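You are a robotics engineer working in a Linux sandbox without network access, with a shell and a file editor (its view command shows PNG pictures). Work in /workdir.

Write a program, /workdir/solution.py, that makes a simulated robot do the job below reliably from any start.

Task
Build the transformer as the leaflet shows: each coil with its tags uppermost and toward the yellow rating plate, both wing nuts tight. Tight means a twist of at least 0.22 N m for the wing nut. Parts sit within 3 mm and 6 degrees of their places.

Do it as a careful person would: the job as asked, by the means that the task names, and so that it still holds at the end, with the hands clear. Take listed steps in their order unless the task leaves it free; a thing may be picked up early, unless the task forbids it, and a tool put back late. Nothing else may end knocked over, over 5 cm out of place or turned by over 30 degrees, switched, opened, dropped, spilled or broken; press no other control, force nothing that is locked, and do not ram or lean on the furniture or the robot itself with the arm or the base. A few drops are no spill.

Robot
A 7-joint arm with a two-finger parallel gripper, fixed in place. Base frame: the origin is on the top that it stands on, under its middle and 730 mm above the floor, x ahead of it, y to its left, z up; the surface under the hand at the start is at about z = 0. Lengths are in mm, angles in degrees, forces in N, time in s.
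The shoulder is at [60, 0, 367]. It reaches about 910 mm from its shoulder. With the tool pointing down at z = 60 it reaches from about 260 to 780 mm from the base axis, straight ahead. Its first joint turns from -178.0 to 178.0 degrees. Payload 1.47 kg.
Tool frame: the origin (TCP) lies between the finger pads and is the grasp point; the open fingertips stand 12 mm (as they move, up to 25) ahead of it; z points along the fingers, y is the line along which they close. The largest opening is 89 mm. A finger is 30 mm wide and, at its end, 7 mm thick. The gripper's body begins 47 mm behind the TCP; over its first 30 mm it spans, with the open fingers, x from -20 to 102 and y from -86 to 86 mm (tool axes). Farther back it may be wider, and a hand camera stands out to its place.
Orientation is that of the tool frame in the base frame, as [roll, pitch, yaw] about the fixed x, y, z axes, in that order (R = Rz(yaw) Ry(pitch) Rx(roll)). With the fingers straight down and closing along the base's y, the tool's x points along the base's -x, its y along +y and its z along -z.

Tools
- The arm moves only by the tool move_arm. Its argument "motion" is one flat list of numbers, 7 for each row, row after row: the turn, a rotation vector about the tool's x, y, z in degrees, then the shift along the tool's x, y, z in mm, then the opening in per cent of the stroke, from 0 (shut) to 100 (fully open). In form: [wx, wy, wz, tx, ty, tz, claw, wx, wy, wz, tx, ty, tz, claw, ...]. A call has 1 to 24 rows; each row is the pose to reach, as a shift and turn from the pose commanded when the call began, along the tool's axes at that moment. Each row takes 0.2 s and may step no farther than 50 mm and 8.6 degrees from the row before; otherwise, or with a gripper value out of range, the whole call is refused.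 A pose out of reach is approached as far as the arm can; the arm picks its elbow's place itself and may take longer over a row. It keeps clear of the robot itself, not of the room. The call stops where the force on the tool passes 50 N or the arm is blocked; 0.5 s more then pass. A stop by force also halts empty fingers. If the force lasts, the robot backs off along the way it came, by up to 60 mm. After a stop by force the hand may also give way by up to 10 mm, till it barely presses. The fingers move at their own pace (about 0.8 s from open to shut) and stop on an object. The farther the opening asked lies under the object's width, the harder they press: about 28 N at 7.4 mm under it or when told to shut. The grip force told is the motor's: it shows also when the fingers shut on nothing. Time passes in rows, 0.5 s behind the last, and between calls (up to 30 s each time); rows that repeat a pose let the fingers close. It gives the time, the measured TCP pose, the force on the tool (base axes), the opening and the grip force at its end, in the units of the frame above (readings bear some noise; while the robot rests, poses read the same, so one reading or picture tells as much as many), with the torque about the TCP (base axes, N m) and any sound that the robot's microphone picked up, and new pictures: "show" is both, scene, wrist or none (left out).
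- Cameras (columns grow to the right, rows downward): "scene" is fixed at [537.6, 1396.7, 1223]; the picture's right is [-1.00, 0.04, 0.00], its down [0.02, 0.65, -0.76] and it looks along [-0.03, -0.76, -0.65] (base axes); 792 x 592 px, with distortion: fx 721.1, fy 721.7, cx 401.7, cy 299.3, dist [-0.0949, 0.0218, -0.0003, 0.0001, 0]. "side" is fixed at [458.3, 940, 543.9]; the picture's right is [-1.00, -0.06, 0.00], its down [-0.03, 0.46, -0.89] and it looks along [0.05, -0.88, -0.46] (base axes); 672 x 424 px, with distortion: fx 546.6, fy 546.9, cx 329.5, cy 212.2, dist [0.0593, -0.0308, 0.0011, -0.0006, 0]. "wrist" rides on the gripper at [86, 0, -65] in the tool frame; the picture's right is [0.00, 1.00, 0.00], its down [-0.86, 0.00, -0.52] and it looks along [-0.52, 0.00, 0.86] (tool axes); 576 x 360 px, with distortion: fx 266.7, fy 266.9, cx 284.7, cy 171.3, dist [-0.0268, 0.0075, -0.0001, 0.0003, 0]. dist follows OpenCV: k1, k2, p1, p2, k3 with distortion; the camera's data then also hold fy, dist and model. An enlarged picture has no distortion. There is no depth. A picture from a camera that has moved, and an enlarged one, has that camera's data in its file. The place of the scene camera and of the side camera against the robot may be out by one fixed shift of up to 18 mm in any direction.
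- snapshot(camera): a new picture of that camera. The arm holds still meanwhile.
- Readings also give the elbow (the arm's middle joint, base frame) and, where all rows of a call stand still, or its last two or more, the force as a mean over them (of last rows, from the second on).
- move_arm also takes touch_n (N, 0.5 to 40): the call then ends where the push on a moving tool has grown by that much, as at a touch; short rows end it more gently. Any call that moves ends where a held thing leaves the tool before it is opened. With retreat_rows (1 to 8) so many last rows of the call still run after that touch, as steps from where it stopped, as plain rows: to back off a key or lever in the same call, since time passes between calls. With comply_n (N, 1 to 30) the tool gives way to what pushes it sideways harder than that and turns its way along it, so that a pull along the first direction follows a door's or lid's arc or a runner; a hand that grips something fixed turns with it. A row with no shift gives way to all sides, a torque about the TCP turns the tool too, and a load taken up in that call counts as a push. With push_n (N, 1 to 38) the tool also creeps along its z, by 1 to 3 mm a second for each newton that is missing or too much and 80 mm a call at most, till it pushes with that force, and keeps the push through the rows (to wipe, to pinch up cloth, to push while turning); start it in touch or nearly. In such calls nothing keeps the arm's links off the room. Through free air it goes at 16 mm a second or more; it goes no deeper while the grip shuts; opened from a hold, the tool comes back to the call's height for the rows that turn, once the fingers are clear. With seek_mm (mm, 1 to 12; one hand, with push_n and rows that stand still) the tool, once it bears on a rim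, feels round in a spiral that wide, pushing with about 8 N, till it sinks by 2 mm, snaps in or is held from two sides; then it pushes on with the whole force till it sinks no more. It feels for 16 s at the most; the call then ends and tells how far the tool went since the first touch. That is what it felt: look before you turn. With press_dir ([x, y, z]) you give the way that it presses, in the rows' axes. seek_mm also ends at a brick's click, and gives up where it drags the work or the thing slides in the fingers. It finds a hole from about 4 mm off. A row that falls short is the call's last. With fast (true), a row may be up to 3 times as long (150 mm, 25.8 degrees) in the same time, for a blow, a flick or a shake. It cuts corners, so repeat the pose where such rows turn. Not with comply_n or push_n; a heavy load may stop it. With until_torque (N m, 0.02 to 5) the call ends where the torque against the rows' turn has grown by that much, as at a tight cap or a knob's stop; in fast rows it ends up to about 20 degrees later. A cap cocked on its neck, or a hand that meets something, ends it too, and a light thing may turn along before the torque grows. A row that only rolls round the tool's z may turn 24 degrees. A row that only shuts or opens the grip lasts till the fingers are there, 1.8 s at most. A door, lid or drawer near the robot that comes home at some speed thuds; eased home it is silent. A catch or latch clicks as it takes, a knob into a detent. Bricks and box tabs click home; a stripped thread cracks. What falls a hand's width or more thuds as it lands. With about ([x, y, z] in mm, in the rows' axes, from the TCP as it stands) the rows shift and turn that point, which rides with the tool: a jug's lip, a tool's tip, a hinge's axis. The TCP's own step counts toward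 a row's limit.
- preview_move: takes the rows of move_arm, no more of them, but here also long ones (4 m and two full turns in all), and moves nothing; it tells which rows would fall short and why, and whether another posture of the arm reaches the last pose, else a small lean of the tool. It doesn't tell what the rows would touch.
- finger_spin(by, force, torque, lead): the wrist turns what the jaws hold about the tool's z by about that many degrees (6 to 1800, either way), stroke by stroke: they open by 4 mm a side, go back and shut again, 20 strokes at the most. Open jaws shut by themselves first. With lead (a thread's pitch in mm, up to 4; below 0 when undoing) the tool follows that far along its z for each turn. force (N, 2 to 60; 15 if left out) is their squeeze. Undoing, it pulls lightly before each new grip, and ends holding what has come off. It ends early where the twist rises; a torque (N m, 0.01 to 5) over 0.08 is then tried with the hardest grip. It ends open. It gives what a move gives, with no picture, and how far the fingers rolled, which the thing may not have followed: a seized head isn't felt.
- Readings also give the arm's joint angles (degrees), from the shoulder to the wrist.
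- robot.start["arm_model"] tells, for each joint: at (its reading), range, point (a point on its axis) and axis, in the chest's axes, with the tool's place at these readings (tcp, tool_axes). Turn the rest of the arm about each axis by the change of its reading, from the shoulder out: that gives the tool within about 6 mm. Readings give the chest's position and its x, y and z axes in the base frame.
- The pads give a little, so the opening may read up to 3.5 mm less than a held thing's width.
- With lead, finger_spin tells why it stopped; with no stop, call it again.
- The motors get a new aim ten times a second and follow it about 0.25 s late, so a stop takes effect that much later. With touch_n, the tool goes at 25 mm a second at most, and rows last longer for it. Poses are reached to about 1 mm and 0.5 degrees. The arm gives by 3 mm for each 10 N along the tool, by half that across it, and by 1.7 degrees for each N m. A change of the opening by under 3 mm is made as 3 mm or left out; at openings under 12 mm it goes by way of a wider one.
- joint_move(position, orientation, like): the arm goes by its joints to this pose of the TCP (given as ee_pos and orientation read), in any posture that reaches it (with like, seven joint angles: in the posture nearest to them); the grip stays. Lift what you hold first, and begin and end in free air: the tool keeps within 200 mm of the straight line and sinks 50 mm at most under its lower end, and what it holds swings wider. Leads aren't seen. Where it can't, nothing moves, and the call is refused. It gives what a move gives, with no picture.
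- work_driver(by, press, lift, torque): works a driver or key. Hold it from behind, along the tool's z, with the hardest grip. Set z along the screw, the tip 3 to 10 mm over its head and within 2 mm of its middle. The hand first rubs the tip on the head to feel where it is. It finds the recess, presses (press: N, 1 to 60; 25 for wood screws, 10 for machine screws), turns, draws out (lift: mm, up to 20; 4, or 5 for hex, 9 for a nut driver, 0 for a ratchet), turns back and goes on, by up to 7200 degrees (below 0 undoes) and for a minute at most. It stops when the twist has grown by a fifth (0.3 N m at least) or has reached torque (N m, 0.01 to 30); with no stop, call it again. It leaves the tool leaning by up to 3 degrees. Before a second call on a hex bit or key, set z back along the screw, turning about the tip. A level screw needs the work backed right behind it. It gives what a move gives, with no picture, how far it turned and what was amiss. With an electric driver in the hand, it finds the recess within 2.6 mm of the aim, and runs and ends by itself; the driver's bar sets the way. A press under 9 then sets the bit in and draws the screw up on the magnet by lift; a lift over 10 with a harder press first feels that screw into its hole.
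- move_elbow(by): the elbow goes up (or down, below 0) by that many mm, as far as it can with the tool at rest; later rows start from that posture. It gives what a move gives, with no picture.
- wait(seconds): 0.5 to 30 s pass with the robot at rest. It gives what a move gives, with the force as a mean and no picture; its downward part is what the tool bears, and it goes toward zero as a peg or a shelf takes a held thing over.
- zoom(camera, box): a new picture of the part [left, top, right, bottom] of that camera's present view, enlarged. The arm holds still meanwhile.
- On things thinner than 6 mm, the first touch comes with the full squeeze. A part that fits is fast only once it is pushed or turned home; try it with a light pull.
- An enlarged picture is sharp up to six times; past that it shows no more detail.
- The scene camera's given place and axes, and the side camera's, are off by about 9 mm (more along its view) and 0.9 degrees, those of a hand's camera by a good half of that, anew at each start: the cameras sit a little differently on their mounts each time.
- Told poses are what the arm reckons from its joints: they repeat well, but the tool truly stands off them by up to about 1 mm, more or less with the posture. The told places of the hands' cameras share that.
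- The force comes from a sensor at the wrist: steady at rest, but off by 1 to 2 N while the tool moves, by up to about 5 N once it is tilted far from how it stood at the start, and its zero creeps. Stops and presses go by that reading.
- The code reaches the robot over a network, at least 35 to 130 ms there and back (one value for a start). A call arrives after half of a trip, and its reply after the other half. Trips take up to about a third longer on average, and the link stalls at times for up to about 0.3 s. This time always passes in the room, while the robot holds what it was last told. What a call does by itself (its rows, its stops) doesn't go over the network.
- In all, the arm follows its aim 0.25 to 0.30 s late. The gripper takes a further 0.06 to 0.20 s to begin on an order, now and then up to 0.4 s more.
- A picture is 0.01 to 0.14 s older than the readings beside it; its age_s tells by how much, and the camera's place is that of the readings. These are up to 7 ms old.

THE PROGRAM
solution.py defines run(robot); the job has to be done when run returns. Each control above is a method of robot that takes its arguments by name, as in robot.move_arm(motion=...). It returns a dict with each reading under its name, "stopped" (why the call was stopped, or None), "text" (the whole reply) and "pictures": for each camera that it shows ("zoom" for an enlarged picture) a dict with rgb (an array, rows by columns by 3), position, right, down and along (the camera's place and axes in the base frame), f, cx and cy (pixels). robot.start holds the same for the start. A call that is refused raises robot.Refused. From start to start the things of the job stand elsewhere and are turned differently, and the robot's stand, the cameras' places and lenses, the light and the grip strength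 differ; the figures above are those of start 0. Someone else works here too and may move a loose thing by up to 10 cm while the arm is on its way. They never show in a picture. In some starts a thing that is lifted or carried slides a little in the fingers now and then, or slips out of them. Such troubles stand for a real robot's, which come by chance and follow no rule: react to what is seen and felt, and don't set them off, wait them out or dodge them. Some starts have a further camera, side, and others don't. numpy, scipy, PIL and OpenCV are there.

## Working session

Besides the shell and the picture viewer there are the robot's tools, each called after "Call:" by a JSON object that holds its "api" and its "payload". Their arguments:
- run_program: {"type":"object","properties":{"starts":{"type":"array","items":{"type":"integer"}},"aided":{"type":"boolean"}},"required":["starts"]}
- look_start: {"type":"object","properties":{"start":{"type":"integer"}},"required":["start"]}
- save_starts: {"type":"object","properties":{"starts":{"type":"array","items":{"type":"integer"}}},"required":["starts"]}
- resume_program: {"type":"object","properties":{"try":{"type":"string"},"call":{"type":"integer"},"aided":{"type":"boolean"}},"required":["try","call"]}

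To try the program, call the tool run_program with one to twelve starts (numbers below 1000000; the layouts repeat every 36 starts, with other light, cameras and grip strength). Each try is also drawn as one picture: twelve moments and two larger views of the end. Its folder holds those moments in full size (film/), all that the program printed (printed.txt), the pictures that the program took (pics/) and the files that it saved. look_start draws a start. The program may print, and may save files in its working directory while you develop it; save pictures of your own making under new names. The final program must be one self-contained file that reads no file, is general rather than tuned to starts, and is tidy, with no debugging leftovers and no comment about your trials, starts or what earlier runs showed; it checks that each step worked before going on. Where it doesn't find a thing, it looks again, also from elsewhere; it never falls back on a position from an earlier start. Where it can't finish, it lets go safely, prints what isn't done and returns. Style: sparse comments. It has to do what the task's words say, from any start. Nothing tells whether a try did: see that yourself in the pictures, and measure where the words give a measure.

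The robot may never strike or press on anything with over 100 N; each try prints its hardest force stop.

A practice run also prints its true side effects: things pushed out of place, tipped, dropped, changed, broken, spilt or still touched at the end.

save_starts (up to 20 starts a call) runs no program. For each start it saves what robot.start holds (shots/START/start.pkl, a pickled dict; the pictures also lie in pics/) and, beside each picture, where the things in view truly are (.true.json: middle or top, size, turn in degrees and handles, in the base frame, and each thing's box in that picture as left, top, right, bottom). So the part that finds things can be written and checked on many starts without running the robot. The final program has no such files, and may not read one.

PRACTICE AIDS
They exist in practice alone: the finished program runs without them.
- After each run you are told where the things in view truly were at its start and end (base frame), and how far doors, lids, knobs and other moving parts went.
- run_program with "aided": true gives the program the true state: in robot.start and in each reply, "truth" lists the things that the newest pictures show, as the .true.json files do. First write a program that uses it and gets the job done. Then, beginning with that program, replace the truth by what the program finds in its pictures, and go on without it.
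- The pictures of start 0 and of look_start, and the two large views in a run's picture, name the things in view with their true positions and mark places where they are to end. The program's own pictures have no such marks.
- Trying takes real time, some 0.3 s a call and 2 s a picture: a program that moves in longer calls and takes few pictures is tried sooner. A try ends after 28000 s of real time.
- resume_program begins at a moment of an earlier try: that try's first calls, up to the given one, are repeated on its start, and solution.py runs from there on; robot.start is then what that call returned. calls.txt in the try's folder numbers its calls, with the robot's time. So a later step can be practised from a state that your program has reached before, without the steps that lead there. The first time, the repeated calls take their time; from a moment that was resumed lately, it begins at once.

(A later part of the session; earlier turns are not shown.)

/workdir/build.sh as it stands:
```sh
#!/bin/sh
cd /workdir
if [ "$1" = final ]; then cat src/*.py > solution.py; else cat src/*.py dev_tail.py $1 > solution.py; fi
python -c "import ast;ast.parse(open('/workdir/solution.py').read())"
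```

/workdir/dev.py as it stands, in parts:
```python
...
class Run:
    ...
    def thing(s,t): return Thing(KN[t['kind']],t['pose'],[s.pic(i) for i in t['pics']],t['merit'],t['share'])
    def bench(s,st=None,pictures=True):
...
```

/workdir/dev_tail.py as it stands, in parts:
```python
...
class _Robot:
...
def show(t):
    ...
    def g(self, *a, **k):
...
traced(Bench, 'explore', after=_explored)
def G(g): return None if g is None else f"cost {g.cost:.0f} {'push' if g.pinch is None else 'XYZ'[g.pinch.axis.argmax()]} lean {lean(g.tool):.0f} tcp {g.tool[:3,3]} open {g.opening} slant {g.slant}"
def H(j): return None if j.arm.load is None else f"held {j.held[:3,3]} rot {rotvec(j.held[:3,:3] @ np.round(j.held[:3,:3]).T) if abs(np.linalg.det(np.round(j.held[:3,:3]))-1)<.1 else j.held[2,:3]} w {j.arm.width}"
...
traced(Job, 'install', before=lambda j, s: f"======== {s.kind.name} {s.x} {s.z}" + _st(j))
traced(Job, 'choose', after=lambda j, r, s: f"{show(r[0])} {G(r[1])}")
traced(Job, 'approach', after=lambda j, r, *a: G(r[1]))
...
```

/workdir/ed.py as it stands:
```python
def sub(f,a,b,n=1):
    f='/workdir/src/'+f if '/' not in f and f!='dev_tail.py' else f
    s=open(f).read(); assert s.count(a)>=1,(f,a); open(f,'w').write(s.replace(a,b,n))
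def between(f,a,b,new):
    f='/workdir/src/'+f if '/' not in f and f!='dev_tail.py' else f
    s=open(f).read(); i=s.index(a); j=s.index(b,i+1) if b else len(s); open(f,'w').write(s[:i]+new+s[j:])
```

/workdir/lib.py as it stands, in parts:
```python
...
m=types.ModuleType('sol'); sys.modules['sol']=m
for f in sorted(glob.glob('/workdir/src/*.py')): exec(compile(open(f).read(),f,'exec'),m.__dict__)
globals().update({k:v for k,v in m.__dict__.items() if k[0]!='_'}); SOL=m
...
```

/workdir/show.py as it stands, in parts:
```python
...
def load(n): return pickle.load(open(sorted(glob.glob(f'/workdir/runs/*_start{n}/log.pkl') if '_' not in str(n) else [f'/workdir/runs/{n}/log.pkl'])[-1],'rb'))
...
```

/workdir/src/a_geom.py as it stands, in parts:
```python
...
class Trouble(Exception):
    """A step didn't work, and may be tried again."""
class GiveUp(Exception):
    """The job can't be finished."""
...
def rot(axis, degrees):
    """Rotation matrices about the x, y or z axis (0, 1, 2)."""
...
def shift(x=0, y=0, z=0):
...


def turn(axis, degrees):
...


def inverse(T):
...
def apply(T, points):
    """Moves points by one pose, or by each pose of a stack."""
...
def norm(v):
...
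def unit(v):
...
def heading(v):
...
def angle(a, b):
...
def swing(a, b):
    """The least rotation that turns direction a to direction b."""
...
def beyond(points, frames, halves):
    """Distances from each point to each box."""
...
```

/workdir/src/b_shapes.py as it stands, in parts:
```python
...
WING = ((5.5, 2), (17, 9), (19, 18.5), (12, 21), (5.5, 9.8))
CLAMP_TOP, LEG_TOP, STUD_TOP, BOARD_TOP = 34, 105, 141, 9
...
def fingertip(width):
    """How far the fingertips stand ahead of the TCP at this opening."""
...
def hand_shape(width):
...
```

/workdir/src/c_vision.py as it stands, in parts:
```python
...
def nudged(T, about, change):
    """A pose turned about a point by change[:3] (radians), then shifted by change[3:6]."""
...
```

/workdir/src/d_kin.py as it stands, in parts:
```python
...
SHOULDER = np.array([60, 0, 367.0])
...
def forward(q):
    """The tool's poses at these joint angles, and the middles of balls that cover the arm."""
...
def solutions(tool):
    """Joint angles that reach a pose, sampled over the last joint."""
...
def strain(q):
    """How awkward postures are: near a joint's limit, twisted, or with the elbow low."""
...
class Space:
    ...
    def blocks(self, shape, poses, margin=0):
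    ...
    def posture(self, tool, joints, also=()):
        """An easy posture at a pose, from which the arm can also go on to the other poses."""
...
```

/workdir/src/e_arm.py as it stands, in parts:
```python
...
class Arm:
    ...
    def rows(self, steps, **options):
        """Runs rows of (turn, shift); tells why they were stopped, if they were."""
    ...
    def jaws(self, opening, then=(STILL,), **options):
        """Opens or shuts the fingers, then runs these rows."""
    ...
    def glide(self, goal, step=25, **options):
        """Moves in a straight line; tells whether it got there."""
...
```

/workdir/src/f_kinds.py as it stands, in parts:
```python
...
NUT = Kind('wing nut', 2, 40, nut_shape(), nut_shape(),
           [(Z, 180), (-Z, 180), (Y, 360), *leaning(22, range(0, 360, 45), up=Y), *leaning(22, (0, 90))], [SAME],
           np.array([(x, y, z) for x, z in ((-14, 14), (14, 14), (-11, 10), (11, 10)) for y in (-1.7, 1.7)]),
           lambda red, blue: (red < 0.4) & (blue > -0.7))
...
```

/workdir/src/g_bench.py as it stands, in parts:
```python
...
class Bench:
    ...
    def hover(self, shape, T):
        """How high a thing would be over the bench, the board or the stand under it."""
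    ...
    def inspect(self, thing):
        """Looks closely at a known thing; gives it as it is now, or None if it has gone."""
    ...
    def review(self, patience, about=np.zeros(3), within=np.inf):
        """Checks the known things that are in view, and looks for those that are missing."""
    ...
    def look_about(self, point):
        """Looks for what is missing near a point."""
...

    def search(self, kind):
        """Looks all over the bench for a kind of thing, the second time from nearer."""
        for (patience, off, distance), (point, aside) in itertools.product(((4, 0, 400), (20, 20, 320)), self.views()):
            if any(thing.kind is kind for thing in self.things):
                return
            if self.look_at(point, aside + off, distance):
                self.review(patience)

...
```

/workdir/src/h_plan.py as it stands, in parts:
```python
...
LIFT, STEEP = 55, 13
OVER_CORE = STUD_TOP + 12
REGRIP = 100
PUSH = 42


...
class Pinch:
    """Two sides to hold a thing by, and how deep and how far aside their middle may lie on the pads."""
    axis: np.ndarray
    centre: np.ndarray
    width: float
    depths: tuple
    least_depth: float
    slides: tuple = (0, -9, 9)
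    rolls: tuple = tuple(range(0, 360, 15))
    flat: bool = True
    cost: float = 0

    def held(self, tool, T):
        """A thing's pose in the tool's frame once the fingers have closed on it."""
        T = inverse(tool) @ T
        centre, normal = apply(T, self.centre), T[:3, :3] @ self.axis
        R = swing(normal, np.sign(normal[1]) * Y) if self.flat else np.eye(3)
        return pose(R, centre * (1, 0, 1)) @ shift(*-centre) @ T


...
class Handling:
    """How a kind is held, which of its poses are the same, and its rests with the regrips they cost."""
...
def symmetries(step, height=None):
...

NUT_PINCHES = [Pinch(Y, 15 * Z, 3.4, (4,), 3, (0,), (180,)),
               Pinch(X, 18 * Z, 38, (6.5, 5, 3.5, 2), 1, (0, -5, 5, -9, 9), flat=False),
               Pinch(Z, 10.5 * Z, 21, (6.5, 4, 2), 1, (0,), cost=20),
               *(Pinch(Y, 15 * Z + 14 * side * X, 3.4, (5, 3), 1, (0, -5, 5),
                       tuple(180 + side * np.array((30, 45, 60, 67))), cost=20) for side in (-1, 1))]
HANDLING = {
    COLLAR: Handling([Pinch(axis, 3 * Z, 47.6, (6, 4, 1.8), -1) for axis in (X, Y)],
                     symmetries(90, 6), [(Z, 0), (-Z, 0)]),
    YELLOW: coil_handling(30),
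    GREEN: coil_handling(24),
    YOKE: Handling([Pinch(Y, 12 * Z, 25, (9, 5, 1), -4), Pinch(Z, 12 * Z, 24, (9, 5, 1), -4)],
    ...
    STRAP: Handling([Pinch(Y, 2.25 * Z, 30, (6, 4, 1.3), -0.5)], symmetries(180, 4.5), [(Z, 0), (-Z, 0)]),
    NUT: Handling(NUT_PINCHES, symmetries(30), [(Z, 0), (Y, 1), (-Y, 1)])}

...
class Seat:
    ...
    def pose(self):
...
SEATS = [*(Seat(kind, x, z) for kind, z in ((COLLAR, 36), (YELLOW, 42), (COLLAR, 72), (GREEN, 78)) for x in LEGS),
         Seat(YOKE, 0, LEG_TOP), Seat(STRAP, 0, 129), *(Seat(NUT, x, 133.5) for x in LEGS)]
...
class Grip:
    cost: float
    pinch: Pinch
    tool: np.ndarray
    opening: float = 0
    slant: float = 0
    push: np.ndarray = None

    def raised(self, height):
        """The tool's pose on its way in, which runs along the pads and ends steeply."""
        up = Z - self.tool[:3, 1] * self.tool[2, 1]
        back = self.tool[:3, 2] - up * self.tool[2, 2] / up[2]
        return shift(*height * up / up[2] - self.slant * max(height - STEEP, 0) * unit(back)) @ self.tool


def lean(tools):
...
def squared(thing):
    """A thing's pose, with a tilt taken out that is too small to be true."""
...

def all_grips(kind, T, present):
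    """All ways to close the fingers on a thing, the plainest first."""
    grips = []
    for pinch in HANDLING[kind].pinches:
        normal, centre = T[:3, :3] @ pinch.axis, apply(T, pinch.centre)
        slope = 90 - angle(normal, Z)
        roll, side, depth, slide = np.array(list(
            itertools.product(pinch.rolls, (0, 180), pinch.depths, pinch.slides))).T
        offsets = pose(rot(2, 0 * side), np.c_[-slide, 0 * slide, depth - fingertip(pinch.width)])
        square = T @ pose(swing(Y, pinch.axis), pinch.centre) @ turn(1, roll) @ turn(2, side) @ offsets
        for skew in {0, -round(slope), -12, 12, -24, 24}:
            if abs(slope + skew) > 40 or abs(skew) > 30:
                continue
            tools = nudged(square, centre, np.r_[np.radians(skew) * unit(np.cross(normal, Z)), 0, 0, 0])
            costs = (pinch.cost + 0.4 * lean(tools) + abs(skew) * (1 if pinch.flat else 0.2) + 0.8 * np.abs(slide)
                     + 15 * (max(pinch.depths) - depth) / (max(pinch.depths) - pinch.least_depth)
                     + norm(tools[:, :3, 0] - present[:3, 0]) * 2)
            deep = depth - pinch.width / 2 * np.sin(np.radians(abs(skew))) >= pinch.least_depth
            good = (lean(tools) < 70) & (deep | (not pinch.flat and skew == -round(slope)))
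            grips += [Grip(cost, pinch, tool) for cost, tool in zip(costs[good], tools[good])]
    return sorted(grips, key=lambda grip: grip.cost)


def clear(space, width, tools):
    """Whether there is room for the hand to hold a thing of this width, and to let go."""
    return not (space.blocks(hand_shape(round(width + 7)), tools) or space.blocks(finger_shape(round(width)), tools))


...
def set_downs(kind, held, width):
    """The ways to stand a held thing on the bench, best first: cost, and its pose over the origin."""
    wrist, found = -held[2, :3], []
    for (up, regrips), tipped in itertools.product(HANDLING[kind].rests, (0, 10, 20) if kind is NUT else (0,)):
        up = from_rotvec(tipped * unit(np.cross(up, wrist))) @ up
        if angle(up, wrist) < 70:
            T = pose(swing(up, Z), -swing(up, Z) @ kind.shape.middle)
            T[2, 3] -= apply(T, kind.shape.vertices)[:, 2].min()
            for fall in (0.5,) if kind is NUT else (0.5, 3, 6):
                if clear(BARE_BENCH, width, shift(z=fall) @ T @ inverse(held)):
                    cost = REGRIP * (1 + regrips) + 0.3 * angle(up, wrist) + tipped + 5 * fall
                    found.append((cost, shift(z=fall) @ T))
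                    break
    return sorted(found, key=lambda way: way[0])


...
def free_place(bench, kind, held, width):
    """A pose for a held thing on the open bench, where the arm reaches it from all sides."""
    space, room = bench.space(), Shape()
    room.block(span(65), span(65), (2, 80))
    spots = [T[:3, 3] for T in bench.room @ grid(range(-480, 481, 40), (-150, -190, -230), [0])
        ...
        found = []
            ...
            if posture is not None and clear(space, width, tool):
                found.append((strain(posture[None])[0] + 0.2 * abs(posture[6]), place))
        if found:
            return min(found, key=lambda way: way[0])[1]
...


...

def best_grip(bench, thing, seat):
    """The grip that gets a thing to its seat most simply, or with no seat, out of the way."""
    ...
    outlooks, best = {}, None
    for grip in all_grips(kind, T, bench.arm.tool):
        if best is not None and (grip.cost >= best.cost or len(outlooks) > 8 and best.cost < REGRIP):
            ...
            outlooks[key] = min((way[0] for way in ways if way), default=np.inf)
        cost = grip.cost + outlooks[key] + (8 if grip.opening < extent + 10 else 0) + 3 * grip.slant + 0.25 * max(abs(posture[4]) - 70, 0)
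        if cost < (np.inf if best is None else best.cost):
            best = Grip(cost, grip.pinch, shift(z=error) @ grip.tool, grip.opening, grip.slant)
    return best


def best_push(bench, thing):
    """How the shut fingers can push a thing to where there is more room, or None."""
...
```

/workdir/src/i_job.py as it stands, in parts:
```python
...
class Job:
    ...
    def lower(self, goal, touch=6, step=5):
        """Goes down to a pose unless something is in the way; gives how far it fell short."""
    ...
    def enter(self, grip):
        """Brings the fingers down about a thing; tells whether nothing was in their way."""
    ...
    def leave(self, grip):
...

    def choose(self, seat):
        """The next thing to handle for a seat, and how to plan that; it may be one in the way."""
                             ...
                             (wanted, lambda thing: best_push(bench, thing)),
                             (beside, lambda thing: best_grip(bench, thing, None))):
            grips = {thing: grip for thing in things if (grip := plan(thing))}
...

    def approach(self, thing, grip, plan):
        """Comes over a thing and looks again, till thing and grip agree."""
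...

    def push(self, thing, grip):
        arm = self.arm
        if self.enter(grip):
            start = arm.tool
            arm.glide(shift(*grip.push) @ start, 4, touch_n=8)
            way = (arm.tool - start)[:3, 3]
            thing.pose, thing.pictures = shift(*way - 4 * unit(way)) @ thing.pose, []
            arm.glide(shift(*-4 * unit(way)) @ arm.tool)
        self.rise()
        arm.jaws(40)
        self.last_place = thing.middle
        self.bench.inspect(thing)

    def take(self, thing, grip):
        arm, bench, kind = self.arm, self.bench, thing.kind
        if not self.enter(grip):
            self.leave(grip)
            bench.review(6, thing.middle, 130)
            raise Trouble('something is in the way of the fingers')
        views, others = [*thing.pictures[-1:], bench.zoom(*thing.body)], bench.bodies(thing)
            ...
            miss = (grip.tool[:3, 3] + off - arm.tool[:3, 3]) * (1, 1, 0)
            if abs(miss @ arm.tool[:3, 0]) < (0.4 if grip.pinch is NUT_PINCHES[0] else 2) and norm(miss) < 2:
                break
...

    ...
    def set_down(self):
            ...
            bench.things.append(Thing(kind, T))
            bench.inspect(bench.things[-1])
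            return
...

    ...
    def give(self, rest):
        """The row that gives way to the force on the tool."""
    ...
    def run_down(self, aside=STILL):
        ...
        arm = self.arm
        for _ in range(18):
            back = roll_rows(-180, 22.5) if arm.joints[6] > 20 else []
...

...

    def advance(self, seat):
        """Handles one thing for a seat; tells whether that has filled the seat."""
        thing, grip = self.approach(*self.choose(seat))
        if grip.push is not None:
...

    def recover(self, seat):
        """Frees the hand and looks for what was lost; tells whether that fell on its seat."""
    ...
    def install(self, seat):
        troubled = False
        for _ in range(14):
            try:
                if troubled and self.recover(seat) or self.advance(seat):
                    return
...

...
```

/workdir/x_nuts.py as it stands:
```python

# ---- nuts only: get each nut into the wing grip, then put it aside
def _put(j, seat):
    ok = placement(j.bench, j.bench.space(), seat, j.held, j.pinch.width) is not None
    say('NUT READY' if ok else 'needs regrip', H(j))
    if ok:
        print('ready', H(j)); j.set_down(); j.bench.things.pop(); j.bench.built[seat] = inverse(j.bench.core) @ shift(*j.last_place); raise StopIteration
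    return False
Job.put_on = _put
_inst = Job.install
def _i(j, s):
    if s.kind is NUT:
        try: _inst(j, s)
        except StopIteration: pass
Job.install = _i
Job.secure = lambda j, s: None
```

```bash
cd /workdir && rm -rf src_bak_ctx5 && cp -r src src_bak_ctx5 && cat > /tmp/e1.py <<'EOF'
import sys; sys.path.insert(0,'/workdir')
from ed import *
sub('h_plan.py','''REGRIP = 100
PUSH = 42
''','''REGRIP = 100
''')
between('h_plan.py','NUT_PINCHES = [','HANDLING = {','''WINGS = Pinch(Y, 15 * Z, 3.4, (4,), 3, (0,), (180,))
ONE_WING = [Pinch(Y, 15 * Z + 14 * side * X, 3.4, (5, 3), 1, (0, -5, 5),
                  tuple(180 + side * np.array((30, 45, 60, 75, 90))), cost=20) for side in (-1, 1)]
WING_TIPS = Pinch(X, 18 * Z, 38, (6.5, 5, 3.5), 2.5, (0, -5, 5, -9, 9), flat=False, sure=False)
NUT_ENDS = Pinch(Z, 10.5 * Z, 21, (6.5, 4), 3, (0,), cost=20, sure=False)
''')
sub('h_plan.py','''    cost: float = 0

    def held''','''    cost: float = 0
    sure: bool = True

    def held''')
sub('h_plan.py','NUT: Handling(NUT_PINCHES, symmetries(30)','NUT: Handling([WINGS, *ONE_WING, WING_TIPS, NUT_ENDS], symmetries(30)')
sub('h_plan.py','''    slant: float = 0
    push''','''    slant: float = 0
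    grazing: bool = False
    push''')
between('h_plan.py','def all_grips','def clear','''def grazing_grips(T):
    """The wing tips of a lying nut are so low that the fingers have to close along the ground."""
    centre, ground = apply(T, WING_TIPS.centre), apply(T, NUT.shape.vertices)[:, 2].min()
    if angle(T[:3, 2], Z) < 45 or abs(T[2, 0]) > 0.45:
        return []
    grips = []
    for side, slide in itertools.product((-90, 90), (0, 5, 9)):
        R = rot(2, heading(T[:3, 0]) + side) @ rot(0, 180)
        point = centre + slide * np.sign(R[:, 0] @ T[:3, 2]) * R[:, 0]
        tool = pose(R, (*point[:2], ground + 1 + fingertip(WING_TIPS.width)))
        grips.append(Grip(0.5 * slide, WING_TIPS, tool, grazing=True))
    return grips


def all_grips(kind, T, present, bold):
    """All ways to close the fingers on a thing, the plainest first; if bold, unsure ones too."""
    grips = grazing_grips(T) if kind is NUT else []
    for pinch in (pinch for pinch in HANDLING[kind].pinches if pinch.sure or bold):
        normal, centre = T[:3, :3] @ pinch.axis, apply(T, pinch.centre)
        slope = 90 - angle(normal, Z)
        roll, side, depth, slide = np.array(list(
            itertools.product(pinch.rolls, (0, 180), pinch.depths, pinch.slides))).T
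        offsets = pose(rot(2, 0 * side), np.c_[-slide, 0 * slide, depth - fingertip(pinch.width)])
        square = T @ pose(swing(Y, pinch.axis), pinch.centre) @ turn(1, roll) @ turn(2, side) @ offsets
        for skew in {0, -round(slope), -12, 12, -24, 24}:
            if abs(slope + skew) > 40 or abs(skew) > 30:
                continue
            tools = nudged(square, centre, np.r_[np.radians(skew) * unit(np.cross(normal, Z)), 0, 0, 0])
            costs = (pinch.cost + 0.4 * lean(tools) + abs(skew) + 0.8 * np.abs(slide)
                     + 15 * (max(pinch.depths) - depth) / (max(pinch.depths) - pinch.least_depth))
            deep = depth - pinch.width / 2 * np.sin(np.radians(abs(skew))) >= pinch.least_depth
            good = (lean(tools) < 70) & deep
            grips += [Grip(cost, pinch, tool) for cost, tool in zip(costs[good], tools[good])]
    for grip in grips:
        grip.cost += 2 * norm(grip.tool[:3, 0] - present[:3, 0])
    return sorted(grips, key=lambda grip: grip.cost)


''')
sub('h_plan.py','(0, 10, 20) if kind is NUT','(0, 10, 18, 24, 30) if kind is NUT')
sub('h_plan.py','''def best_grip(bench, thing, seat):''','''def best_grip(bench, thing, seat, bold=False):''')
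sub('h_plan.py','all_grips(kind, T, bench.arm.tool):','all_grips(kind, T, bench.arm.tool, bold):')
sub('h_plan.py','''        cost = grip.cost + outlooks[key] + (8 if grip.opening < extent + 10 else 0) + 3 * grip.slant + 0.25 * max(abs(posture[4]) - 70, 0)
        if cost < (np.inf if best is None else best.cost):
            best = Grip(cost, grip.pinch, shift(z=error) @ grip.tool, grip.opening, grip.slant)
''','''        cost = (grip.cost + outlooks[key] + (8 if grip.opening < extent + 10 else 0) + 3 * grip.slant
                + 0.25 * max(abs(posture[4]) - 70, 0))
        if cost < (np.inf if best is None else best.cost):
            best = replace(grip, cost=cost, tool=shift(z=error) @ grip.tool)
''')
between('h_plan.py','def best_push',None,'''def awkwardness(bench, around, thing, move):
    """How cramped, how far out of easy reach and how near an edge a thing would be after a move."""
    place = thing.middle + move
    taller = around.frames[:, 2, 3] + around.halves[:, 2] > apply(thing.pose, thing.kind.shape.vertices)[:, 2].min() + 4
    room = beyond(place[None], around.frames[taller], around.halves[taller]).min()
    for board in bench.boards.values():
        room = min(room, abs((np.abs(apply(inverse(board), place)[:2]) - (130, 110)).max()))
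    u, v, _ = apply(inverse(bench.room), place)
    return (max(abs(norm((place - SHOULDER)[:2]) - 470) - 150, 0) - min(room - thing.kind.shape.radius, 30)
            + 3 * max(abs(u) - 580, -v - 300, 0))


def pushing_tools(thing, ahead):
    """Poses of the shut fingers just behind a thing, upright or leaning over it."""
    points = apply(thing.pose, thing.kind.shape.vertices)
    for tilt, height, side in itertools.product((0, 20, 35, 50), (3, BOARD_TOP + 1.5), (90, -90)):
        if height < points[:, 2].max() - 3:
            R = rot(2, heading(ahead)) @ rot(1, tilt) @ rot(2, side) @ rot(0, 180)
            tip = thing.middle * (1, 1, 0) + (height + 7 * np.sin(np.radians(tilt))) * Z
            front = R[:, 1] * np.sign(R[:, 1] @ ahead)
            behind = (((points - tip) @ front).min() - 14) / (front @ ahead)
            yield pose(R, tip + behind * ahead - fingertip(0) * R[:, 2])


def best_push(bench, thing):
    """How the shut fingers can push a thing to where it is easier to take, or None."""
    space, around = bench.space(but=thing), bench.space(-20, thing)
    moves = [length * rot(2, bearing) @ X for length in (45, 75, 110) for bearing in range(0, 360, 20)]
    costs = [awkwardness(bench, around, thing, move) + 0.15 * norm(move) for move in moves]
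    for k in np.argsort(costs):
        steps = np.array([shift(*share * moves[k]) for share in np.linspace(0.2, 1, 5)])
        if around.blocks(thing.kind.shape, shift(z=3) @ steps @ thing.pose, -1.5):
            continue
        for tool in pushing_tools(thing, unit(moves[k])):
            grip = Grip(costs[k], None, tool, push=moves[k])
            way = np.r_[[grip.raised(height) for height in (LIFT, 25, 0)], steps @ tool]
            if not space.blocks(hand_shape(0), way):
                if space.posture(way[0], bench.arm.joints, way[[2, -1]]) is not None:
                    return grip
    return None


''')
sub('i_job.py','NUT_PINCHES[0]','WINGS',5)
EOF
python /tmp/e1.py; ./build.sh final; cat lib.py | head -30
```

```text
import glob,pickle,sys,types,time
m=types.ModuleType('sol'); sys.modules['sol']=m
for f in sorted(glob.glob('/workdir/src/*.py')): exec(compile(open(f).read(),f,'exec'),m.__dict__)
globals().update({k:v for k,v in m.__dict__.items() if k[0]!='_'}); SOL=m
from mont import mont
from show import load
np.set_printoptions(precision=2,suppress=True,linewidth=180)
class DArm:
    def __init__(s): s.mount=CAMERA; s.load=None
def pics(log,arm=None):
    arm=arm or DArm(); out=[]
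    for l in log:
        arm.tool,arm.width,arm.joints=l['tool'],l['width'],l['joints']; p=Picture(l['pic'],arm); p.tag=l['tag']; p.tool=l['tool']; out.append(p)
    return out,arm
def overlay(pic,items,k=1,text='',others=()):
    im=cv2.resize(pic.rgb[...,::-1],None,fx=k,fy=k,interpolation=cv2.INTER_CUBIC)
    for shape,T in items:
        P,U,N,S=(v[0] for v in pic.outline(shape,T[None])); S&=pic.uncovered(P[None],others)[0]
        for u in U[S]: cv2.circle(im,tuple(int(x) for x in np.round(((u+0.5)*k-0.5)*8)),8,(255,0,255),-1,cv2.LINE_AA,3)
    cv2.putText(im,text,(4,16),0,0.55,(0,0,0),3); cv2.putText(im,text,(4,16),0,0.55,(255,255,255),1)
    return im
```

```bash
cd /workdir && cat > /tmp/e2.py <<'EOF'
import sys; sys.path.insert(0,'/workdir')
from ed import *
between('i_job.py','    def choose(self','    def approach','''    def choose(self, seat, pushing):
        """The next thing to handle for a seat, and how to plan that; it may be one in the way."""
        bench = self.bench
        bench.search(seat.kind)
        wanted = [thing for thing in bench.things if thing.kind is seat.kind]
        if not wanted:
            raise GiveUp(f'no {seat.kind.name} was found')
        beside = [thing for thing in bench.things if thing not in wanted
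                  and any(norm(thing.middle - other.middle) < 110 for other in wanted)]
        for things, plan in ((wanted, lambda thing: best_grip(bench, thing, seat)),
                             (wanted if pushing else [], lambda thing: best_push(bench, thing)),
                             (beside, lambda thing: best_grip(bench, thing, None)),
                             (wanted, lambda thing: best_grip(bench, thing, seat, bold=True))):
            grips = {thing: grip for thing in things if (grip := plan(thing))}
            if grips:
                thing = min(grips, key=lambda thing: grips[thing].cost + min(
                    norm(thing.middle - other.middle) for other in wanted))
                return thing, grips[thing], plan
        bench.things = [thing for thing in bench.things if thing not in wanted]
        self.last_place = wanted[0].middle
        raise Trouble(f'no way to take the {seat.kind.name}')

''')
between('i_job.py','    def push(self','    def take','''    def push(self, thing, grip):
        arm = self.arm
        if self.enter(grip):
            start = arm.tool
            arm.glide(shift(*grip.push) @ start, 4, touch_n=8)
            way = (arm.tool - start)[:3, 3]
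            thing.pose, thing.pictures = shift(*way - 5 * unit(way)) @ thing.pose, []
            arm.glide(shift(*-4 * unit(way)) @ arm.tool)
        self.leave(grip)
        arm.jaws(40)
        self.last_place = thing.middle
        self.bench.trace(thing)

''')
sub('i_job.py','''(0.4 if grip.pinch is WINGS else 2) and norm(miss) < 2:
                break
            arm.glide(shift(*0.7 * miss) @ arm.tool)
''','''(0.4 if grip.pinch is WINGS else 2) and norm(miss) < 2 - grip.grazing:
                break
            arm.glide(shift(*0.7 * miss) @ arm.tool)
        if grip.grazing:
            rest = arm.force
            self.lower(shift(z=-5.5) @ arm.tool, 4, 0.8)
            arm.rows([self.give(rest) - np.r_[0, 0, 0, Z]] * 2)
''')
sub('i_job.py','''            self.leave(grip)
            raise Trouble('the fingers did not close on the part')''','''            self.leave(grip)
            bench.trace(thing)
            raise Trouble('the fingers did not close on the part')''')
sub('i_job.py','bench.inspect(bench.things[-1])','bench.trace(bench.things[-1])')
sub('i_job.py','def advance(self, seat):','def advance(self, seat, pushing):')
sub('i_job.py','self.choose(seat))','self.choose(seat, pushing))')
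sub('i_job.py','''        for _ in range(14):
            try:
                if troubled and self.recover(seat) or self.advance(seat):''','''        for attempt in range(20):
            try:
                if troubled and self.recover(seat) or self.advance(seat, attempt < 14):''')
sub('g_bench.py','''    def search(self, kind):''','''    def trace(self, thing):
        """Looks where a thing should be now, and about that place if it isn't there."""
        if self.inspect(thing) is None:
            self.review(3, thing.middle, 130)
            self.look_about(thing.middle)

    def search(self, kind):''')
sub('dev_tail.py',"after=lambda j, r, s: f\"{show(r[0])}","after=lambda j, r, *s: f\"{show(r[0])}")
sub('dev_tail.py',"slant {g.slant}\"","slant {g.slant} {'graze' if g.grazing else ''} {'' if g.push is None else g.push}\"")
EOF
python /tmp/e2.py; cat > /tmp/t20.py <<'EOF'
import sys; sys.path.insert(0,'/workdir')
from dev import *
def G(g): return None if g is None else f"cost {g.cost:.0f} {'push' if g.pinch is None else 'XYZ'[g.pinch.axis.argmax()]} lean {lean(g.tool):.0f} tcp {g.tool[:3,3].round()} open {g.opening} slant {g.slant} {'graze' if g.grazing else ''} {'' if g.push is None else g.push.round()}"
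for tag in sys.argv[1:]:
  r=Run(tag); b=r.bench(pictures=False); b.arm.tool=forward(b.arm.joints)[0]
  b.things=[t for t in b.things if t.kind is NUT]
  for seat in SEATS[:10]: b.built[seat]=seat.pose
  for t in list(b.things):
    for k in range(5):
      t0=time.time(); g=best_grip(b,t,SEATS[10]) or best_push(b,t) or best_grip(b,t,SEATS[10],True)
      info=''
      if g and g.pinch:
        held=g.pinch.held(g.tool,squared(t)); P=free_place(b,NUT,held,g.pinch.width); info=f'stage up {P[2,:3]} lean {lean(P@inverse(held)):.0f} at {apply(held,g.pinch.centre).round(0)}'
      print(tag,show(t),f'roll {t.pose[2,0]:.2f} r{norm((t.middle-SHOULDER)[:2]):.0f}',G(g),info,f'{time.time()-t0:.1f}s')
      if g is None or g.pinch: break
      t.pose=shift(*g.push-5*unit(g.push))@t.pose
      t.pose=shift(z=-b.hover(NUT.shape,t.pose))@t.pose
EOF
python /tmp/t20.py 020_start0 020_start1 020_start17 020_start7 018_start11 018_start3 012_start31 011_start12 011_start30
```

```text
020_start0 wing nut [788.3 294.7   7.5] tilt 90 yaw 141 m79 s0.76 roll -0.00 r786 cost 145 push lean 50 tcp [811. 286.  24.] open 0 slant 0  [-42.  15.   0.]  0.6s
020_start0 wing nut [750.7 308.4   7.5] tilt 90 yaw 141 m79 s0.76 roll -0.00 r756 cost 230 X lean 15 tcp [755. 314.  29.] open 52 slant 0   stage up [0. 1. 0.] lean 15 at [-5.  0. 21.] 2.3s
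020_start0 wing nut [ 192.5 -266.6   10.6] tilt 1 yaw 21 m78 s0.82 roll 0.00 r298 cost 2 Y lean 0 tcp [ 192. -267.   36.] open 29 slant 0   stage up [0. 0. 1.] lean 0 at [ 0.  0. 20.] 0.7s
020_start1 wing nut [407.5 558.6   7.5] tilt 92 yaw 92 m70 s0.71 roll 0.02 r658 cost 206 X lean 0 tcp [415. 559.  25.] open 52 slant 0 graze  stage up [0. 1. 0.] lean 0 at [ 0.  0. 18.] 0.4s
020_start1 wing nut [390.1 -47.7   8.2] tilt 87 yaw -137 m74 s0.76 roll 0.28 r334 cost -23 push lean 0 tcp [357. -48.  35.] open 0 slant 0  [45.  0.  0.]  0.0s
020_start1 wing nut [430.1 -47.7   7.8] tilt 87 yaw -137 m74 s0.76 roll 0.28 r373 cost 144 X lean 0 tcp [425. -42.  25.] open 51 slant 0 graze  stage up [0.09 0.3  0.95] lean 69 at [-0.  0. 17.] 0.4s
020_start17 wing nut [163.8 525.3   7.4] tilt 91 yaw -96 m63 s0.74 roll -0.26 r535 cost 153 X lean 0 tcp [151. 527.  25.] open 52 slant 0 graze  stage up [-0.11  0.39  0.91] lean 67 at [-5.  0. 18.] 0.3s
020_start17 wing nut [ 296.2 -142.6    6.6] tilt 118 yaw 16 m83 s0.80 roll -0.02 r276 cost 216 X lean 0 tcp [ 299. -154.   25.] open 52 slant 0 graze  stage up [0. 1. 0.] lean 28 at [ 5.  0. 22.] 0.5s
020_start7 wing nut [647.8 278.9   6.4] tilt 117 yaw 109 m71 s0.74 roll 0.00 r651 cost 214 X lean 0 tcp [659. 283.  25.] open 52 slant 0 graze  stage up [0. 1. 0.] lean 27 at [ 5.  0. 22.] 0.4s
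020_start7 wing nut [ 171.4 -369.6    9. ] tilt 81 yaw 76 m55 s0.63 roll 0.36 r386 cost -22 push lean 0 tcp [ 188. -341.   35.] open 0 slant 0  [-23. -39.   0.]  0.0s
020_start7 wing nut [ 151.4 -404.2    8.9] tilt 81 yaw 76 m55 s0.63 roll 0.36 r414 cost 143 X lean 0 tcp [ 158. -407.   25.] open 51 slant 0 graze  stage up [0.11 0.29 0.95] lean 63 at [ 0.  0. 15.] 0.4s
018_start11 wing nut [583.6 355.2   7.6] tilt 89 yaw 101 m78 s0.75 roll 0.00 r633 cost 148 X lean 0 tcp [591. 357.  25.] open 52 slant 0 graze  stage up [0.   0.41 0.91] lean 66 at [ 0.  0. 18.] 0.3s
018_start11 wing nut [  93.1 -205.8   19.4] tilt 0 yaw 38 m86 s0.80 roll 0.00 r208 cost 26 Y lean 0 tcp [  93. -206.   44.] open 29 slant 0   stage up [0. 0. 1.] lean 0 at [-0.  0. 20.] 1.1s
018_start3 wing nut [393.7 151.    8.1] tilt 85 yaw -59 m67 s0.70 roll 0.35 r366 cost -23 push lean 0 tcp [410. 123.  35.] open 0 slant 0  [-22.  39.   0.]  0.0s
018_start3 wing nut [373.7 185.7   8.3] tilt 85 yaw -59 m67 s0.70 roll 0.35 r365 cost 144 X lean 0 tcp [367. 182.  25.] open 51 slant 0 graze  stage up [0.11 0.29 0.95] lean 67 at [ 0.  0. 16.] 0.5s
018_start3 wing nut [  24.9 -287.3   19.8] tilt 1 yaw 44 m73 s0.74 roll 0.02 r289 cost 3 Y lean 0 tcp [  25. -287.   45.] open 29 slant 0   stage up [0. 0. 1.] lean 0 at [ 0. -0. 20.] 1.1s
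012_start31 wing nut [453.5 303.   10.4] tilt 91 yaw 21 m65 s0.69 roll -0.07 r497 cost -23 push lean 0 tcp [467. 280.  35.] open 0 slant 0  [-22.  39.   0.]  0.0s
012_start31 wing nut [433.5 337.6   7.5] tilt 91 yaw 21 m65 s0.69 roll -0.07 r503 cost 148 X lean 0 tcp [436. 331.  25.] open 52 slant 0 graze  stage up [-0.03  0.41  0.91] lean 67 at [ 0.  0. 18.] 0.4s
012_start31 wing nut [  94.2 -143.7   17.7] tilt 2 yaw 46 m83 s0.79 roll -0.03 r148 cost 158 Y lean 30 tcp [  74. -165.   38.] open 29 slant 0   stage up [0. 0. 1.] lean 30 at [-5. -0. 21.] 1.1sTraceback (most recent call last):
  File "/tmp/t20.py", line 5, in <module>
    r=Run(tag); b=r.bench(pictures=False); b.arm.tool=forward(b.arm.joints)[0]
  File "/workdir/dev.py", line 7, in __init__
    s.D=pickle.load(open(s.dir+'/dev.pkl','rb')); s.cache={}
                    ~~~~^^^^^^^^^^^^^^^^^^^^^^^
FileNotFoundError: [Errno 2] No such file or directory: '/workdir/runs/011_start12/dev.pkl'
```

```bash
cd /workdir && cat > /tmp/t21.py <<'EOF'
import sys; sys.path.insert(0,'/workdir')
from dev import *
r=Run('020_start0'); b=r.bench(pictures=False); b.arm.tool=forward(b.arm.joints)[0]
b.things=[t for t in b.things if t.kind is NUT]
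t=b.things[0]; print(show(t), apply(inverse(b.room),t.middle), [ (inverse(b.room)@T)[:3,3] for T in b.boards.values()], (inverse(b.room)@b.leaflet)[:3,3])
space=b.space(but=t); around=b.space(-20,t)
for bearing in range(120,300,20):
    move=45*rot(2,bearing)@X; out=[]
    steps = np.array([shift(*share * move) for share in np.linspace(0.2, 1, 5)])
    for tool in SOL.pushing_tools(t,unit(move)):
        grip = Grip(0, None, tool, push=move)
        way = np.r_[[grip.raised(height) for height in (LIFT, 25, 0)], steps @ tool]
        out.append(f"{lean(tool):.0f}:{'B' if space.blocks(hand_shape(0), way) else ''}{[len(solutions(w)) for w in way[[0,2,-1]]]}")
    print(bearing, round(SOL.awkwardness(b,around,t,move)), around.blocks(t.kind.shape, shift(z=3) @ steps @ t.pose, -1.5), ' '.join(out[::2]))
r=Run('020_start1'); b=r.bench(pictures=False); b.arm.tool=forward(b.arm.joints)[0]
t=[t for t in b.things if t.kind is NUT][0]; b.things=[t]; space=b.space(but=t)
for g in SOL.grazing_grips(squared(t)): print(g.tool[:3,0], space.blocks(hand_shape(52),g.tool), len(solutions(g.tool)), len(solutions(g.raised(LIFT))), [c for c,_ in set_downs(NUT,g.pinch.held(g.tool,squared(t)),38)])
print(apply(inverse(b.room),t.middle), (inverse(b.room)@b.leaflet)[:3,3])
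EOF
python /tmp/t21.py
```

```text
wing nut [788.3 294.7   7.5] tilt 90 yaw 141 m79 s0.76 [-415.29   74.37    7.49] [array([-250.48,    9.14,    0.  ]), array([254.85, -18.68,   0.  ])] [ 82.21 256.36   0.  ]
120 135 False 0:[0, 0, 0] 0:[0, 0, 0] 20:[0, 0, 0] 20:[0, 0, 0] 35:[0, 0, 0] 35:[0, 0, 0] 50:[0, 0, 0] 50:[0, 0, 0]
140 136 False 0:[0, 0, 0] 0:[0, 0, 0] 20:[0, 0, 0] 20:[0, 0, 0] 35:[0, 0, 0] 35:[0, 0, 0] 50:[0, 0, 0] 50:[11, 0, 0]
160 138 False 0:[0, 0, 0] 0:[0, 0, 0] 20:[0, 0, 0] 20:[0, 0, 0] 35:[30, 0, 28] 35:[33, 0, 31] 50:[37, 16, 32] 50:[40, 18, 34]
180 142 True 0:[0, 0, 0] 0:[0, 0, 0] 20:[0, 0, 25] 20:[21, 0, 31] 35:[51, 30, 55] 35:[57, 34, 53] 50:[175, 49, 77] 50:[186, 53, 83]
200 141 True 0:[0, 0, 0] 0:[0, 0, 0] 20:[28, 0, 28] 20:[26, 0, 28] 35:[50, 36, 50] 35:[51, 34, 51] 50:[236, 77, 236] 50:[236, 103, 232]
220 144 True 0:[0, 0, 0] 0:[0, 0, 0] 20:[25, 0, 29] 20:[28, 0, 27] 35:[44, 30, 44] 35:[47, 33, 48] 50:[235, 56, 95] 50:[253, 63, 163]
240 151 True 0:[0, 0, 0] 0:[0, 0, 0] 20:[0, 0, 20] 20:[0, 0, 22] 35:[34, 15, 32] 35:[39, 23, 36] 50:[69, 30, 53] 50:[70, 39, 61]
260 163 True 0:[0, 0, 0] 0:[0, 0, 0] 20:[0, 0, 0] 20:[0, 0, 0] 35:[0, 0, 0] 35:[19, 0, 0] 50:[33, 0, 0] 50:[33, 0, 7]
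280 170 True 0:[0, 0, 0] 0:[0, 0, 0] 20:[0, 0, 0] 20:[0, 0, 0] 35:[0, 0, 0] 35:[0, 0, 0] 50:[0, 0, 0] 50:[0, 0, 0]
[1.   0.04 0.  ] True 36 40 [np.float64(146.30000000000007), np.float64(150.50000000000006), np.float64(202.5), np.float64(212.5000140569624), np.float64(220.50002530528053), np.float64(226.50003374048205), np.float64(232.50004217555397)]
[1.   0.04 0.  ] True 33 38 [np.float64(146.30000000000007), np.float64(150.50000000000006), np.float64(202.5), np.float64(212.5000140569624), np.float64(220.50002530528053), np.float64(226.50003374048205), np.float64(232.50004217555397)]
[1.   0.04 0.  ] True 34 38 [np.float64(146.30000000000007), np.float64(150.50000000000006), np.float64(202.5), np.float64(212.5000140569624), np.float64(220.50002530528053), np.float64(226.50003374048205), np.float64(232.50004217555397)]
[-1.   -0.04  0.  ] False 36 40 [np.float64(202.5), np.float64(212.5000137216061), np.float64(220.50002470048463), np.float64(226.50003293464349), np.float64(232.50004116880234)]
[-1.   -0.04  0.  ] False 33 38 [np.float64(202.5), np.float64(212.5000137216061), np.float64(220.50002470048463), np.float64(226.50003293464349), np.float64(232.50004116880234)]
[-1.   -0.04  0.  ] False 34 38 [np.float64(202.5), np.float64(212.5000137216061), np.float64(220.50002470048463), np.float64(226.50003293464349), np.float64(232.50004116880234)]
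[-296.55  128.17    7.49] [-105.23  285.41    0.  ]
```

```bash
cd /workdir && grep -n "bold\|pushing\|sure" src/*.py | cut -c1-160 && cat > /tmp/e3.py <<'EOF'
import sys; sys.path.insert(0,'/workdir')
from ed import *
sub('h_plan.py','''    depths: tuple
    least_depth: float
''','''    depths: tuple = ()
    least_depth: float = 0
''')
sub('h_plan.py','''    sure: bool = True
''','')
between('h_plan.py','WING_TIPS = ','HANDLING = {','''WING_TIPS = Pinch(X, 18 * Z, 38, flat=False)
NUT_ENDS = Pinch(Z, 10.5 * Z, 21, cost=20)
''')
sub('h_plan.py','[WINGS, *ONE_WING, WING_TIPS, NUT_ENDS]','[WINGS, *ONE_WING]')
between('h_plan.py','def grazing_grips','        normal, centre = T[:3, :3] @ pinch.axis, apply(T, pinch.centre)\n        slope','''def grazing_grips(T):
    """A lying nut's wings are so low that the fingers have to close along the ground."""
    lowest, grips = apply(T, NUT.shape.vertices)[:, 2].min(), []
    for pinch, (x, z), steepest in ((WING_TIPS, WING[2], 0.45), (NUT_ENDS, WING[3], 0.25)):
        normal, centre = T[:3, :3] @ pinch.axis, apply(T, pinch.centre)
        touched = apply(T, [(side * x, 1.7 * np.sign(T[2, 1]), z) for side in (-1, 1)])
        for ground, side, tilt, slide in itertools.product(
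                {lowest, max(lowest, BOARD_TOP)}, (-90, 90), range(-44, 45, 11), (0, -5, 5, -9, 9, -11.5, 11.5)):
            R = rot(2, heading(normal) + side) @ rot(0, 180) @ rot(1, tilt)
            tip = centre + slide * R[:, 0]
            tip += R[:, 2] * (ground + 15 * abs(R[2, 0]) - tip[2]) / R[2, 2]
            across, _, ahead = ((touched - tip) @ R).T
            margin = min(15 - np.abs(across).max(), -ahead.max())
            if margin > 1.2 and abs(normal[2]) < steepest:
                cost = pinch.cost + (REGRIP + abs(tilt) if tilt else 0) + 4 * max(5 - margin, 0) + 0.3 * abs(slide)
                tool = pose(R, tip + Z - fingertip(pinch.width) * R[:, 2])
                grips.append(Grip(cost + ground - lowest, pinch, tool, grazing=True))
    return grips


def all_grips(kind, T, present):
    """All ways to close the fingers on a thing, the plainest first."""
    grips = grazing_grips(T) if kind is NUT else []
    for pinch in HANDLING[kind].pinches:
''')
sub('h_plan.py','seat, bold=False):','seat):')
sub('h_plan.py','bench.arm.tool, bold):','bench.arm.tool):')
sub('h_plan.py','''    for k in np.argsort(costs):
        steps''','''    limit = awkwardness(bench, around, thing, np.zeros(3)) + 15
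    for k in np.argsort(costs)[:np.less(costs, limit).sum()]:
        steps''')
sub('h_plan.py','''                found.append((strain(posture[None])[0] + 0.2 * abs(posture[6]), place))
''','''                lying = kind is NUT and place[2, 2] < 0.5
                wings_inward = 100 * lying * place[:3, 2] @ unit((SHOULDER - spot) * (1, 1, 0))
                found.append((strain(posture[None])[0] + 0.2 * abs(posture[6]) + wings_inward, place))
''')
sub('i_job.py','def choose(self, seat, pushing):','def choose(self, seat):')
sub('i_job.py','''(wanted if pushing else [], lambda''','''(wanted, lambda''')
sub('i_job.py','''best_grip(bench, thing, None)),
                             (wanted, lambda thing: best_grip(bench, thing, seat, bold=True))):''','''best_grip(bench, thing, None))):''')
sub('i_job.py','def advance(self, seat, pushing):','def advance(self, seat):')
sub('i_job.py','self.choose(seat, pushing))','self.choose(seat))')
sub('i_job.py','for attempt in range(20):','for _ in range(18):')
sub('i_job.py','self.advance(seat, attempt < 14)','self.advance(seat)')
EOF
python /tmp/e3.py; sed -i 's/ or best_grip(b,t,SEATS\[10\],True)//' /tmp/t20.py; python /tmp/t20.py 020_start0 020_start1 020_start17 020_start7 018_start11 018_start3 012_start31; ls shots | tr '\n' ' '; python -c "
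import json,glob
print(json.dumps(json.load(open(glob.glob('/workdir/shots/35/**/*scene*.true.json',recursive=True)[0])))[:1200])"
```

```text
src/c_vision.py:118:    def measure(self, shape, T, reach, others=()):
src/c_vision.py:230:            points, planes, strengths = picture.measure(shape, shift(*offsets[k]) @ T, reach, others)
src/c_vision.py:261:            points, planes, strengths = picture.measure(shape, seen, reach)
src/g_bench.py:141:        """Measures where the core stands now; tells whether it was seen."""
src/g_bench.py:222:                unsure = len(thing.pictures) < 2 and within == np.inf
src/g_bench.py:223:                if unsure or judge(*thing.body, wide, others)[1] < 0.3:
src/h_plan.py:20:    sure: bool = True
src/h_plan.py:53:WING_TIPS = Pinch(X, 18 * Z, 38, (6.5, 5, 3.5), 2.5, (0, -5, 5, -9, 9), flat=False, sure=False)
src/h_plan.py:54:NUT_ENDS = Pinch(Z, 10.5 * Z, 21, (6.5, 4), 3, (0,), cost=20, sure=False)
src/h_plan.py:136:def all_grips(kind, T, present, bold):
src/h_plan.py:137:    """All ways to close the fingers on a thing, the plainest first; if bold, unsure ones too."""
src/h_plan.py:139:    for pinch in (pinch for pinch in HANDLING[kind].pinches if pinch.sure or bold):
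src/h_plan.py:243:def best_grip(bench, thing, seat, bold=False):
src/h_plan.py:251:    for grip in all_grips(kind, T, bench.arm.tool, bold):
src/h_plan.py:288:def pushing_tools(thing, ahead):
src/h_plan.py:309:        for tool in pushing_tools(thing, unit(moves[k])):
src/i_job.py:62:    def choose(self, seat, pushing):
src/i_job.py:72:                             (wanted if pushing else [], lambda thing: best_push(bench, thing)),
src/i_job.py:74:                             (wanted, lambda thing: best_grip(bench, thing, seat, bold=True))):
src/i_job.py:155:        self.measure_hold()
src/i_job.py:157:    def measure_hold(self):
src/i_job.py:189:            self.measure_hold()
src/i_job.py:223:            if not self.measure_hold():
src/i_job.py:234:        """Comes down to the rim, measures again and goes on; tells whether the part went on."""
src/i_job.py:237:        self.measure_hold()
src/i_job.py:346:    def advance(self, seat, pushing):
src/i_job.py:348:        thing, grip = self.approach(*self.choose(seat, pushing))
src/i_job.py:390:        """Makes sure of a nut's twist, now that both bear on the strap."""
020_start0 wing nut [788.3 294.7   7.5] tilt 90 yaw 141 m79 s0.76 roll -0.00 r786 cost 349 X lean 22 tcp [784. 290.  29.] open 52 slant 0 graze  stage up [0. 1. 0.] lean 22 at [ 5.  0. 25.] 1.2s
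020_start0 wing nut [ 192.5 -266.6   10.6] tilt 1 yaw 21 m78 s0.82 roll 0.00 r298 cost 2 Y lean 0 tcp [ 192. -267.   36.] open 29 slant 0   stage up [0. 0. 1.] lean 0 at [ 0.  0. 20.] 0.7s
020_start1 wing nut [407.5 558.6   7.5] tilt 92 yaw 92 m70 s0.71 roll 0.02 r658 cost 206 X lean 0 tcp [415. 559.  25.] open 52 slant 0 graze  stage up [0. 1. 0.] lean 0 at [ 0.  0. 18.] 1.0s
020_start1 wing nut [390.1 -47.7   8.2] tilt 87 yaw -137 m74 s0.76 roll 0.28 r334 cost -23 push lean 0 tcp [357. -48.  35.] open 0 slant 0  [45.  0.  0.]  0.1s
020_start1 wing nut [430.1 -47.7   7.8] tilt 87 yaw -137 m74 s0.76 roll 0.28 r373 cost 146 X lean 0 tcp [425. -42.  25.] open 51 slant 0 graze  stage up [0.09 0.3  0.95] lean 69 at [-0.  0. 17.] 1.8s
020_start17 wing nut [163.8 525.3   7.4] tilt 91 yaw -96 m63 s0.74 roll -0.26 r535 cost 157 X lean 0 tcp [151. 527.  25.] open 52 slant 0 graze  stage up [-0.11  0.39  0.91] lean 67 at [-5.  0. 18.] 0.9s
020_start17 wing nut [ 296.2 -142.6    6.6] tilt 118 yaw 16 m83 s0.80 roll -0.02 r276 cost 219 X lean 0 tcp [ 299. -154.   25.] open 52 slant 0 graze  stage up [0. 1. 0.] lean 28 at [ 5.  0. 22.] 1.2s
020_start7 wing nut [647.8 278.9   6.4] tilt 117 yaw 109 m71 s0.74 roll 0.00 r651 cost 216 X lean 0 tcp [659. 283.  25.] open 52 slant 0 graze  stage up [0. 1. 0.] lean 27 at [ 5.  0. 22.] 0.7s
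020_start7 wing nut [ 171.4 -369.6    9. ] tilt 81 yaw 76 m55 s0.63 roll 0.36 r386 cost 356 Z lean 22 tcp [ 169. -377.   30.] open 37 slant 0 graze  stage up [0. 1. 0.] lean 0 at [ 0. -0. 22.] 0.4s
018_start11 wing nut [583.6 355.2   7.6] tilt 89 yaw 101 m78 s0.75 roll 0.00 r633 cost 148 X lean 0 tcp [591. 357.  25.] open 52 slant 0 graze  stage up [0.   0.41 0.91] lean 66 at [ 0.  0. 18.] 1.5s
018_start11 wing nut [  93.1 -205.8   19.4] tilt 0 yaw 38 m86 s0.80 roll 0.00 r208 cost 26 Y lean 0 tcp [  93. -206.   44.] open 29 slant 0   stage up [0. 0. 1.] lean 0 at [-0.  0. 20.] 1.2s
018_start3 wing nut [393.7 151.    8.1] tilt 85 yaw -59 m67 s0.70 roll 0.35 r366 cost -23 push lean 0 tcp [410. 123.  35.] open 0 slant 0  [-22.  39.   0.]  0.1s
018_start3 wing nut [373.7 185.7   8.3] tilt 85 yaw -59 m67 s0.70 roll 0.35 r365 cost 149 X lean 0 tcp [367. 182.  25.] open 51 slant 0 graze  stage up [0.11 0.29 0.95] lean 67 at [ 0.  0. 16.] 1.6s
018_start3 wing nut [  24.9 -287.3   19.8] tilt 1 yaw 44 m73 s0.74 roll 0.02 r289 cost 3 Y lean 0 tcp [  25. -287.   45.] open 29 slant 0   stage up [0. 0. 1.] lean 0 at [ 0. -0. 20.] 1.2s
012_start31 wing nut [453.5 303.   10.4] tilt 91 yaw 21 m65 s0.69 roll -0.07 r497 cost -23 push lean 0 tcp [467. 280.  35.] open 0 slant 0  [-22.  39.   0.]  0.1s
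012_start31 wing nut [433.5 337.6   7.5] tilt 91 yaw 21 m65 s0.69 roll -0.07 r503 cost 148 X lean 0 tcp [436. 331.  25.] open 52 slant 0 graze  stage up [-0.03  0.41  0.91] lean 67 at [ 0.  0. 18.] 2.2s
012_start31 wing nut [  94.2 -143.7   17.7] tilt 2 yaw 46 m83 s0.79 roll -0.03 r148 cost 158 Y lean 30 tcp [  74. -165.   38.] open 29 slant 0   stage up [0. 0. 1.] lean 30 at [-5. -0. 21.] 1.2s
0 1 10 11 12 13 14 15 16 17 18 19 2 20 21 22 23 24 25 26 27 28 29 3 30 31 32 33 34 35 4 5 6 7 8 9 {"time_s": 0.0, "things": [{"name": "fibre collar", "centre": [515.0, -240.0, 19.0], "size": [48.0, 48.0, 6.0], "yaw": 180.0, "tilt": 0, "foot_top_z": [16.0, 22.0], "box": [372, 353, 412, 381]}, {"name": "fibre collar", "centre": [595.0, -240.0, 19.0], "size": [48.0, 48.0, 6.0], "yaw": 180.0, "tilt": 0, "foot_top_z": [16.0, 22.0], "box": [351, 386, 394, 418]}, {"name": "yellow coil", "centre": [515.0, -340.0, 24.0], "size": [50.0, 61.0, 30.0], "yaw": 180.0, "tilt": 0, "foot_top_z": [9.0, 39.0], "box": [310, 330, 358, 369]}, {"name": "green coil", "centre": [751.0, -194.0, 18.0], "size": [50.0, 61.0, 24.0], "yaw": -109.0, "tilt": 9, "foot_top_z": [0.0, 35.0], "box": [327, 464, 387, 528]}, {"name": "fibre collar", "centre": [183.0, -233.0, 19.0], "size": [48.0, 48.0, 6.0], "yaw": 177.0, "tilt": 0, "foot_top_z": [16.0, 22.0], "box": [441, 252, 473, 271]}, {"name": "fibre collar", "centre": [103.0, -229.0, 19.0], "size": [48.0, 48.0, 6.0], "yaw": 177.0, "tilt": 0, "foot_top_z": [16.0, 22.0], "box": [454, 234, 485, 252]}, {"name": "yellow coil", "centre": [174.0, -381.0, 24.0], "size": [50.0, 61.0, 30.0], "yaw": 31.0, "tilt": 0, "foot_top_z": [9.0, 39.0], "box": [372, 230, 406, 257]}, {
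```

```bash
cd /workdir && ./build.sh x_nuts.py
```

```text
(no output)
```

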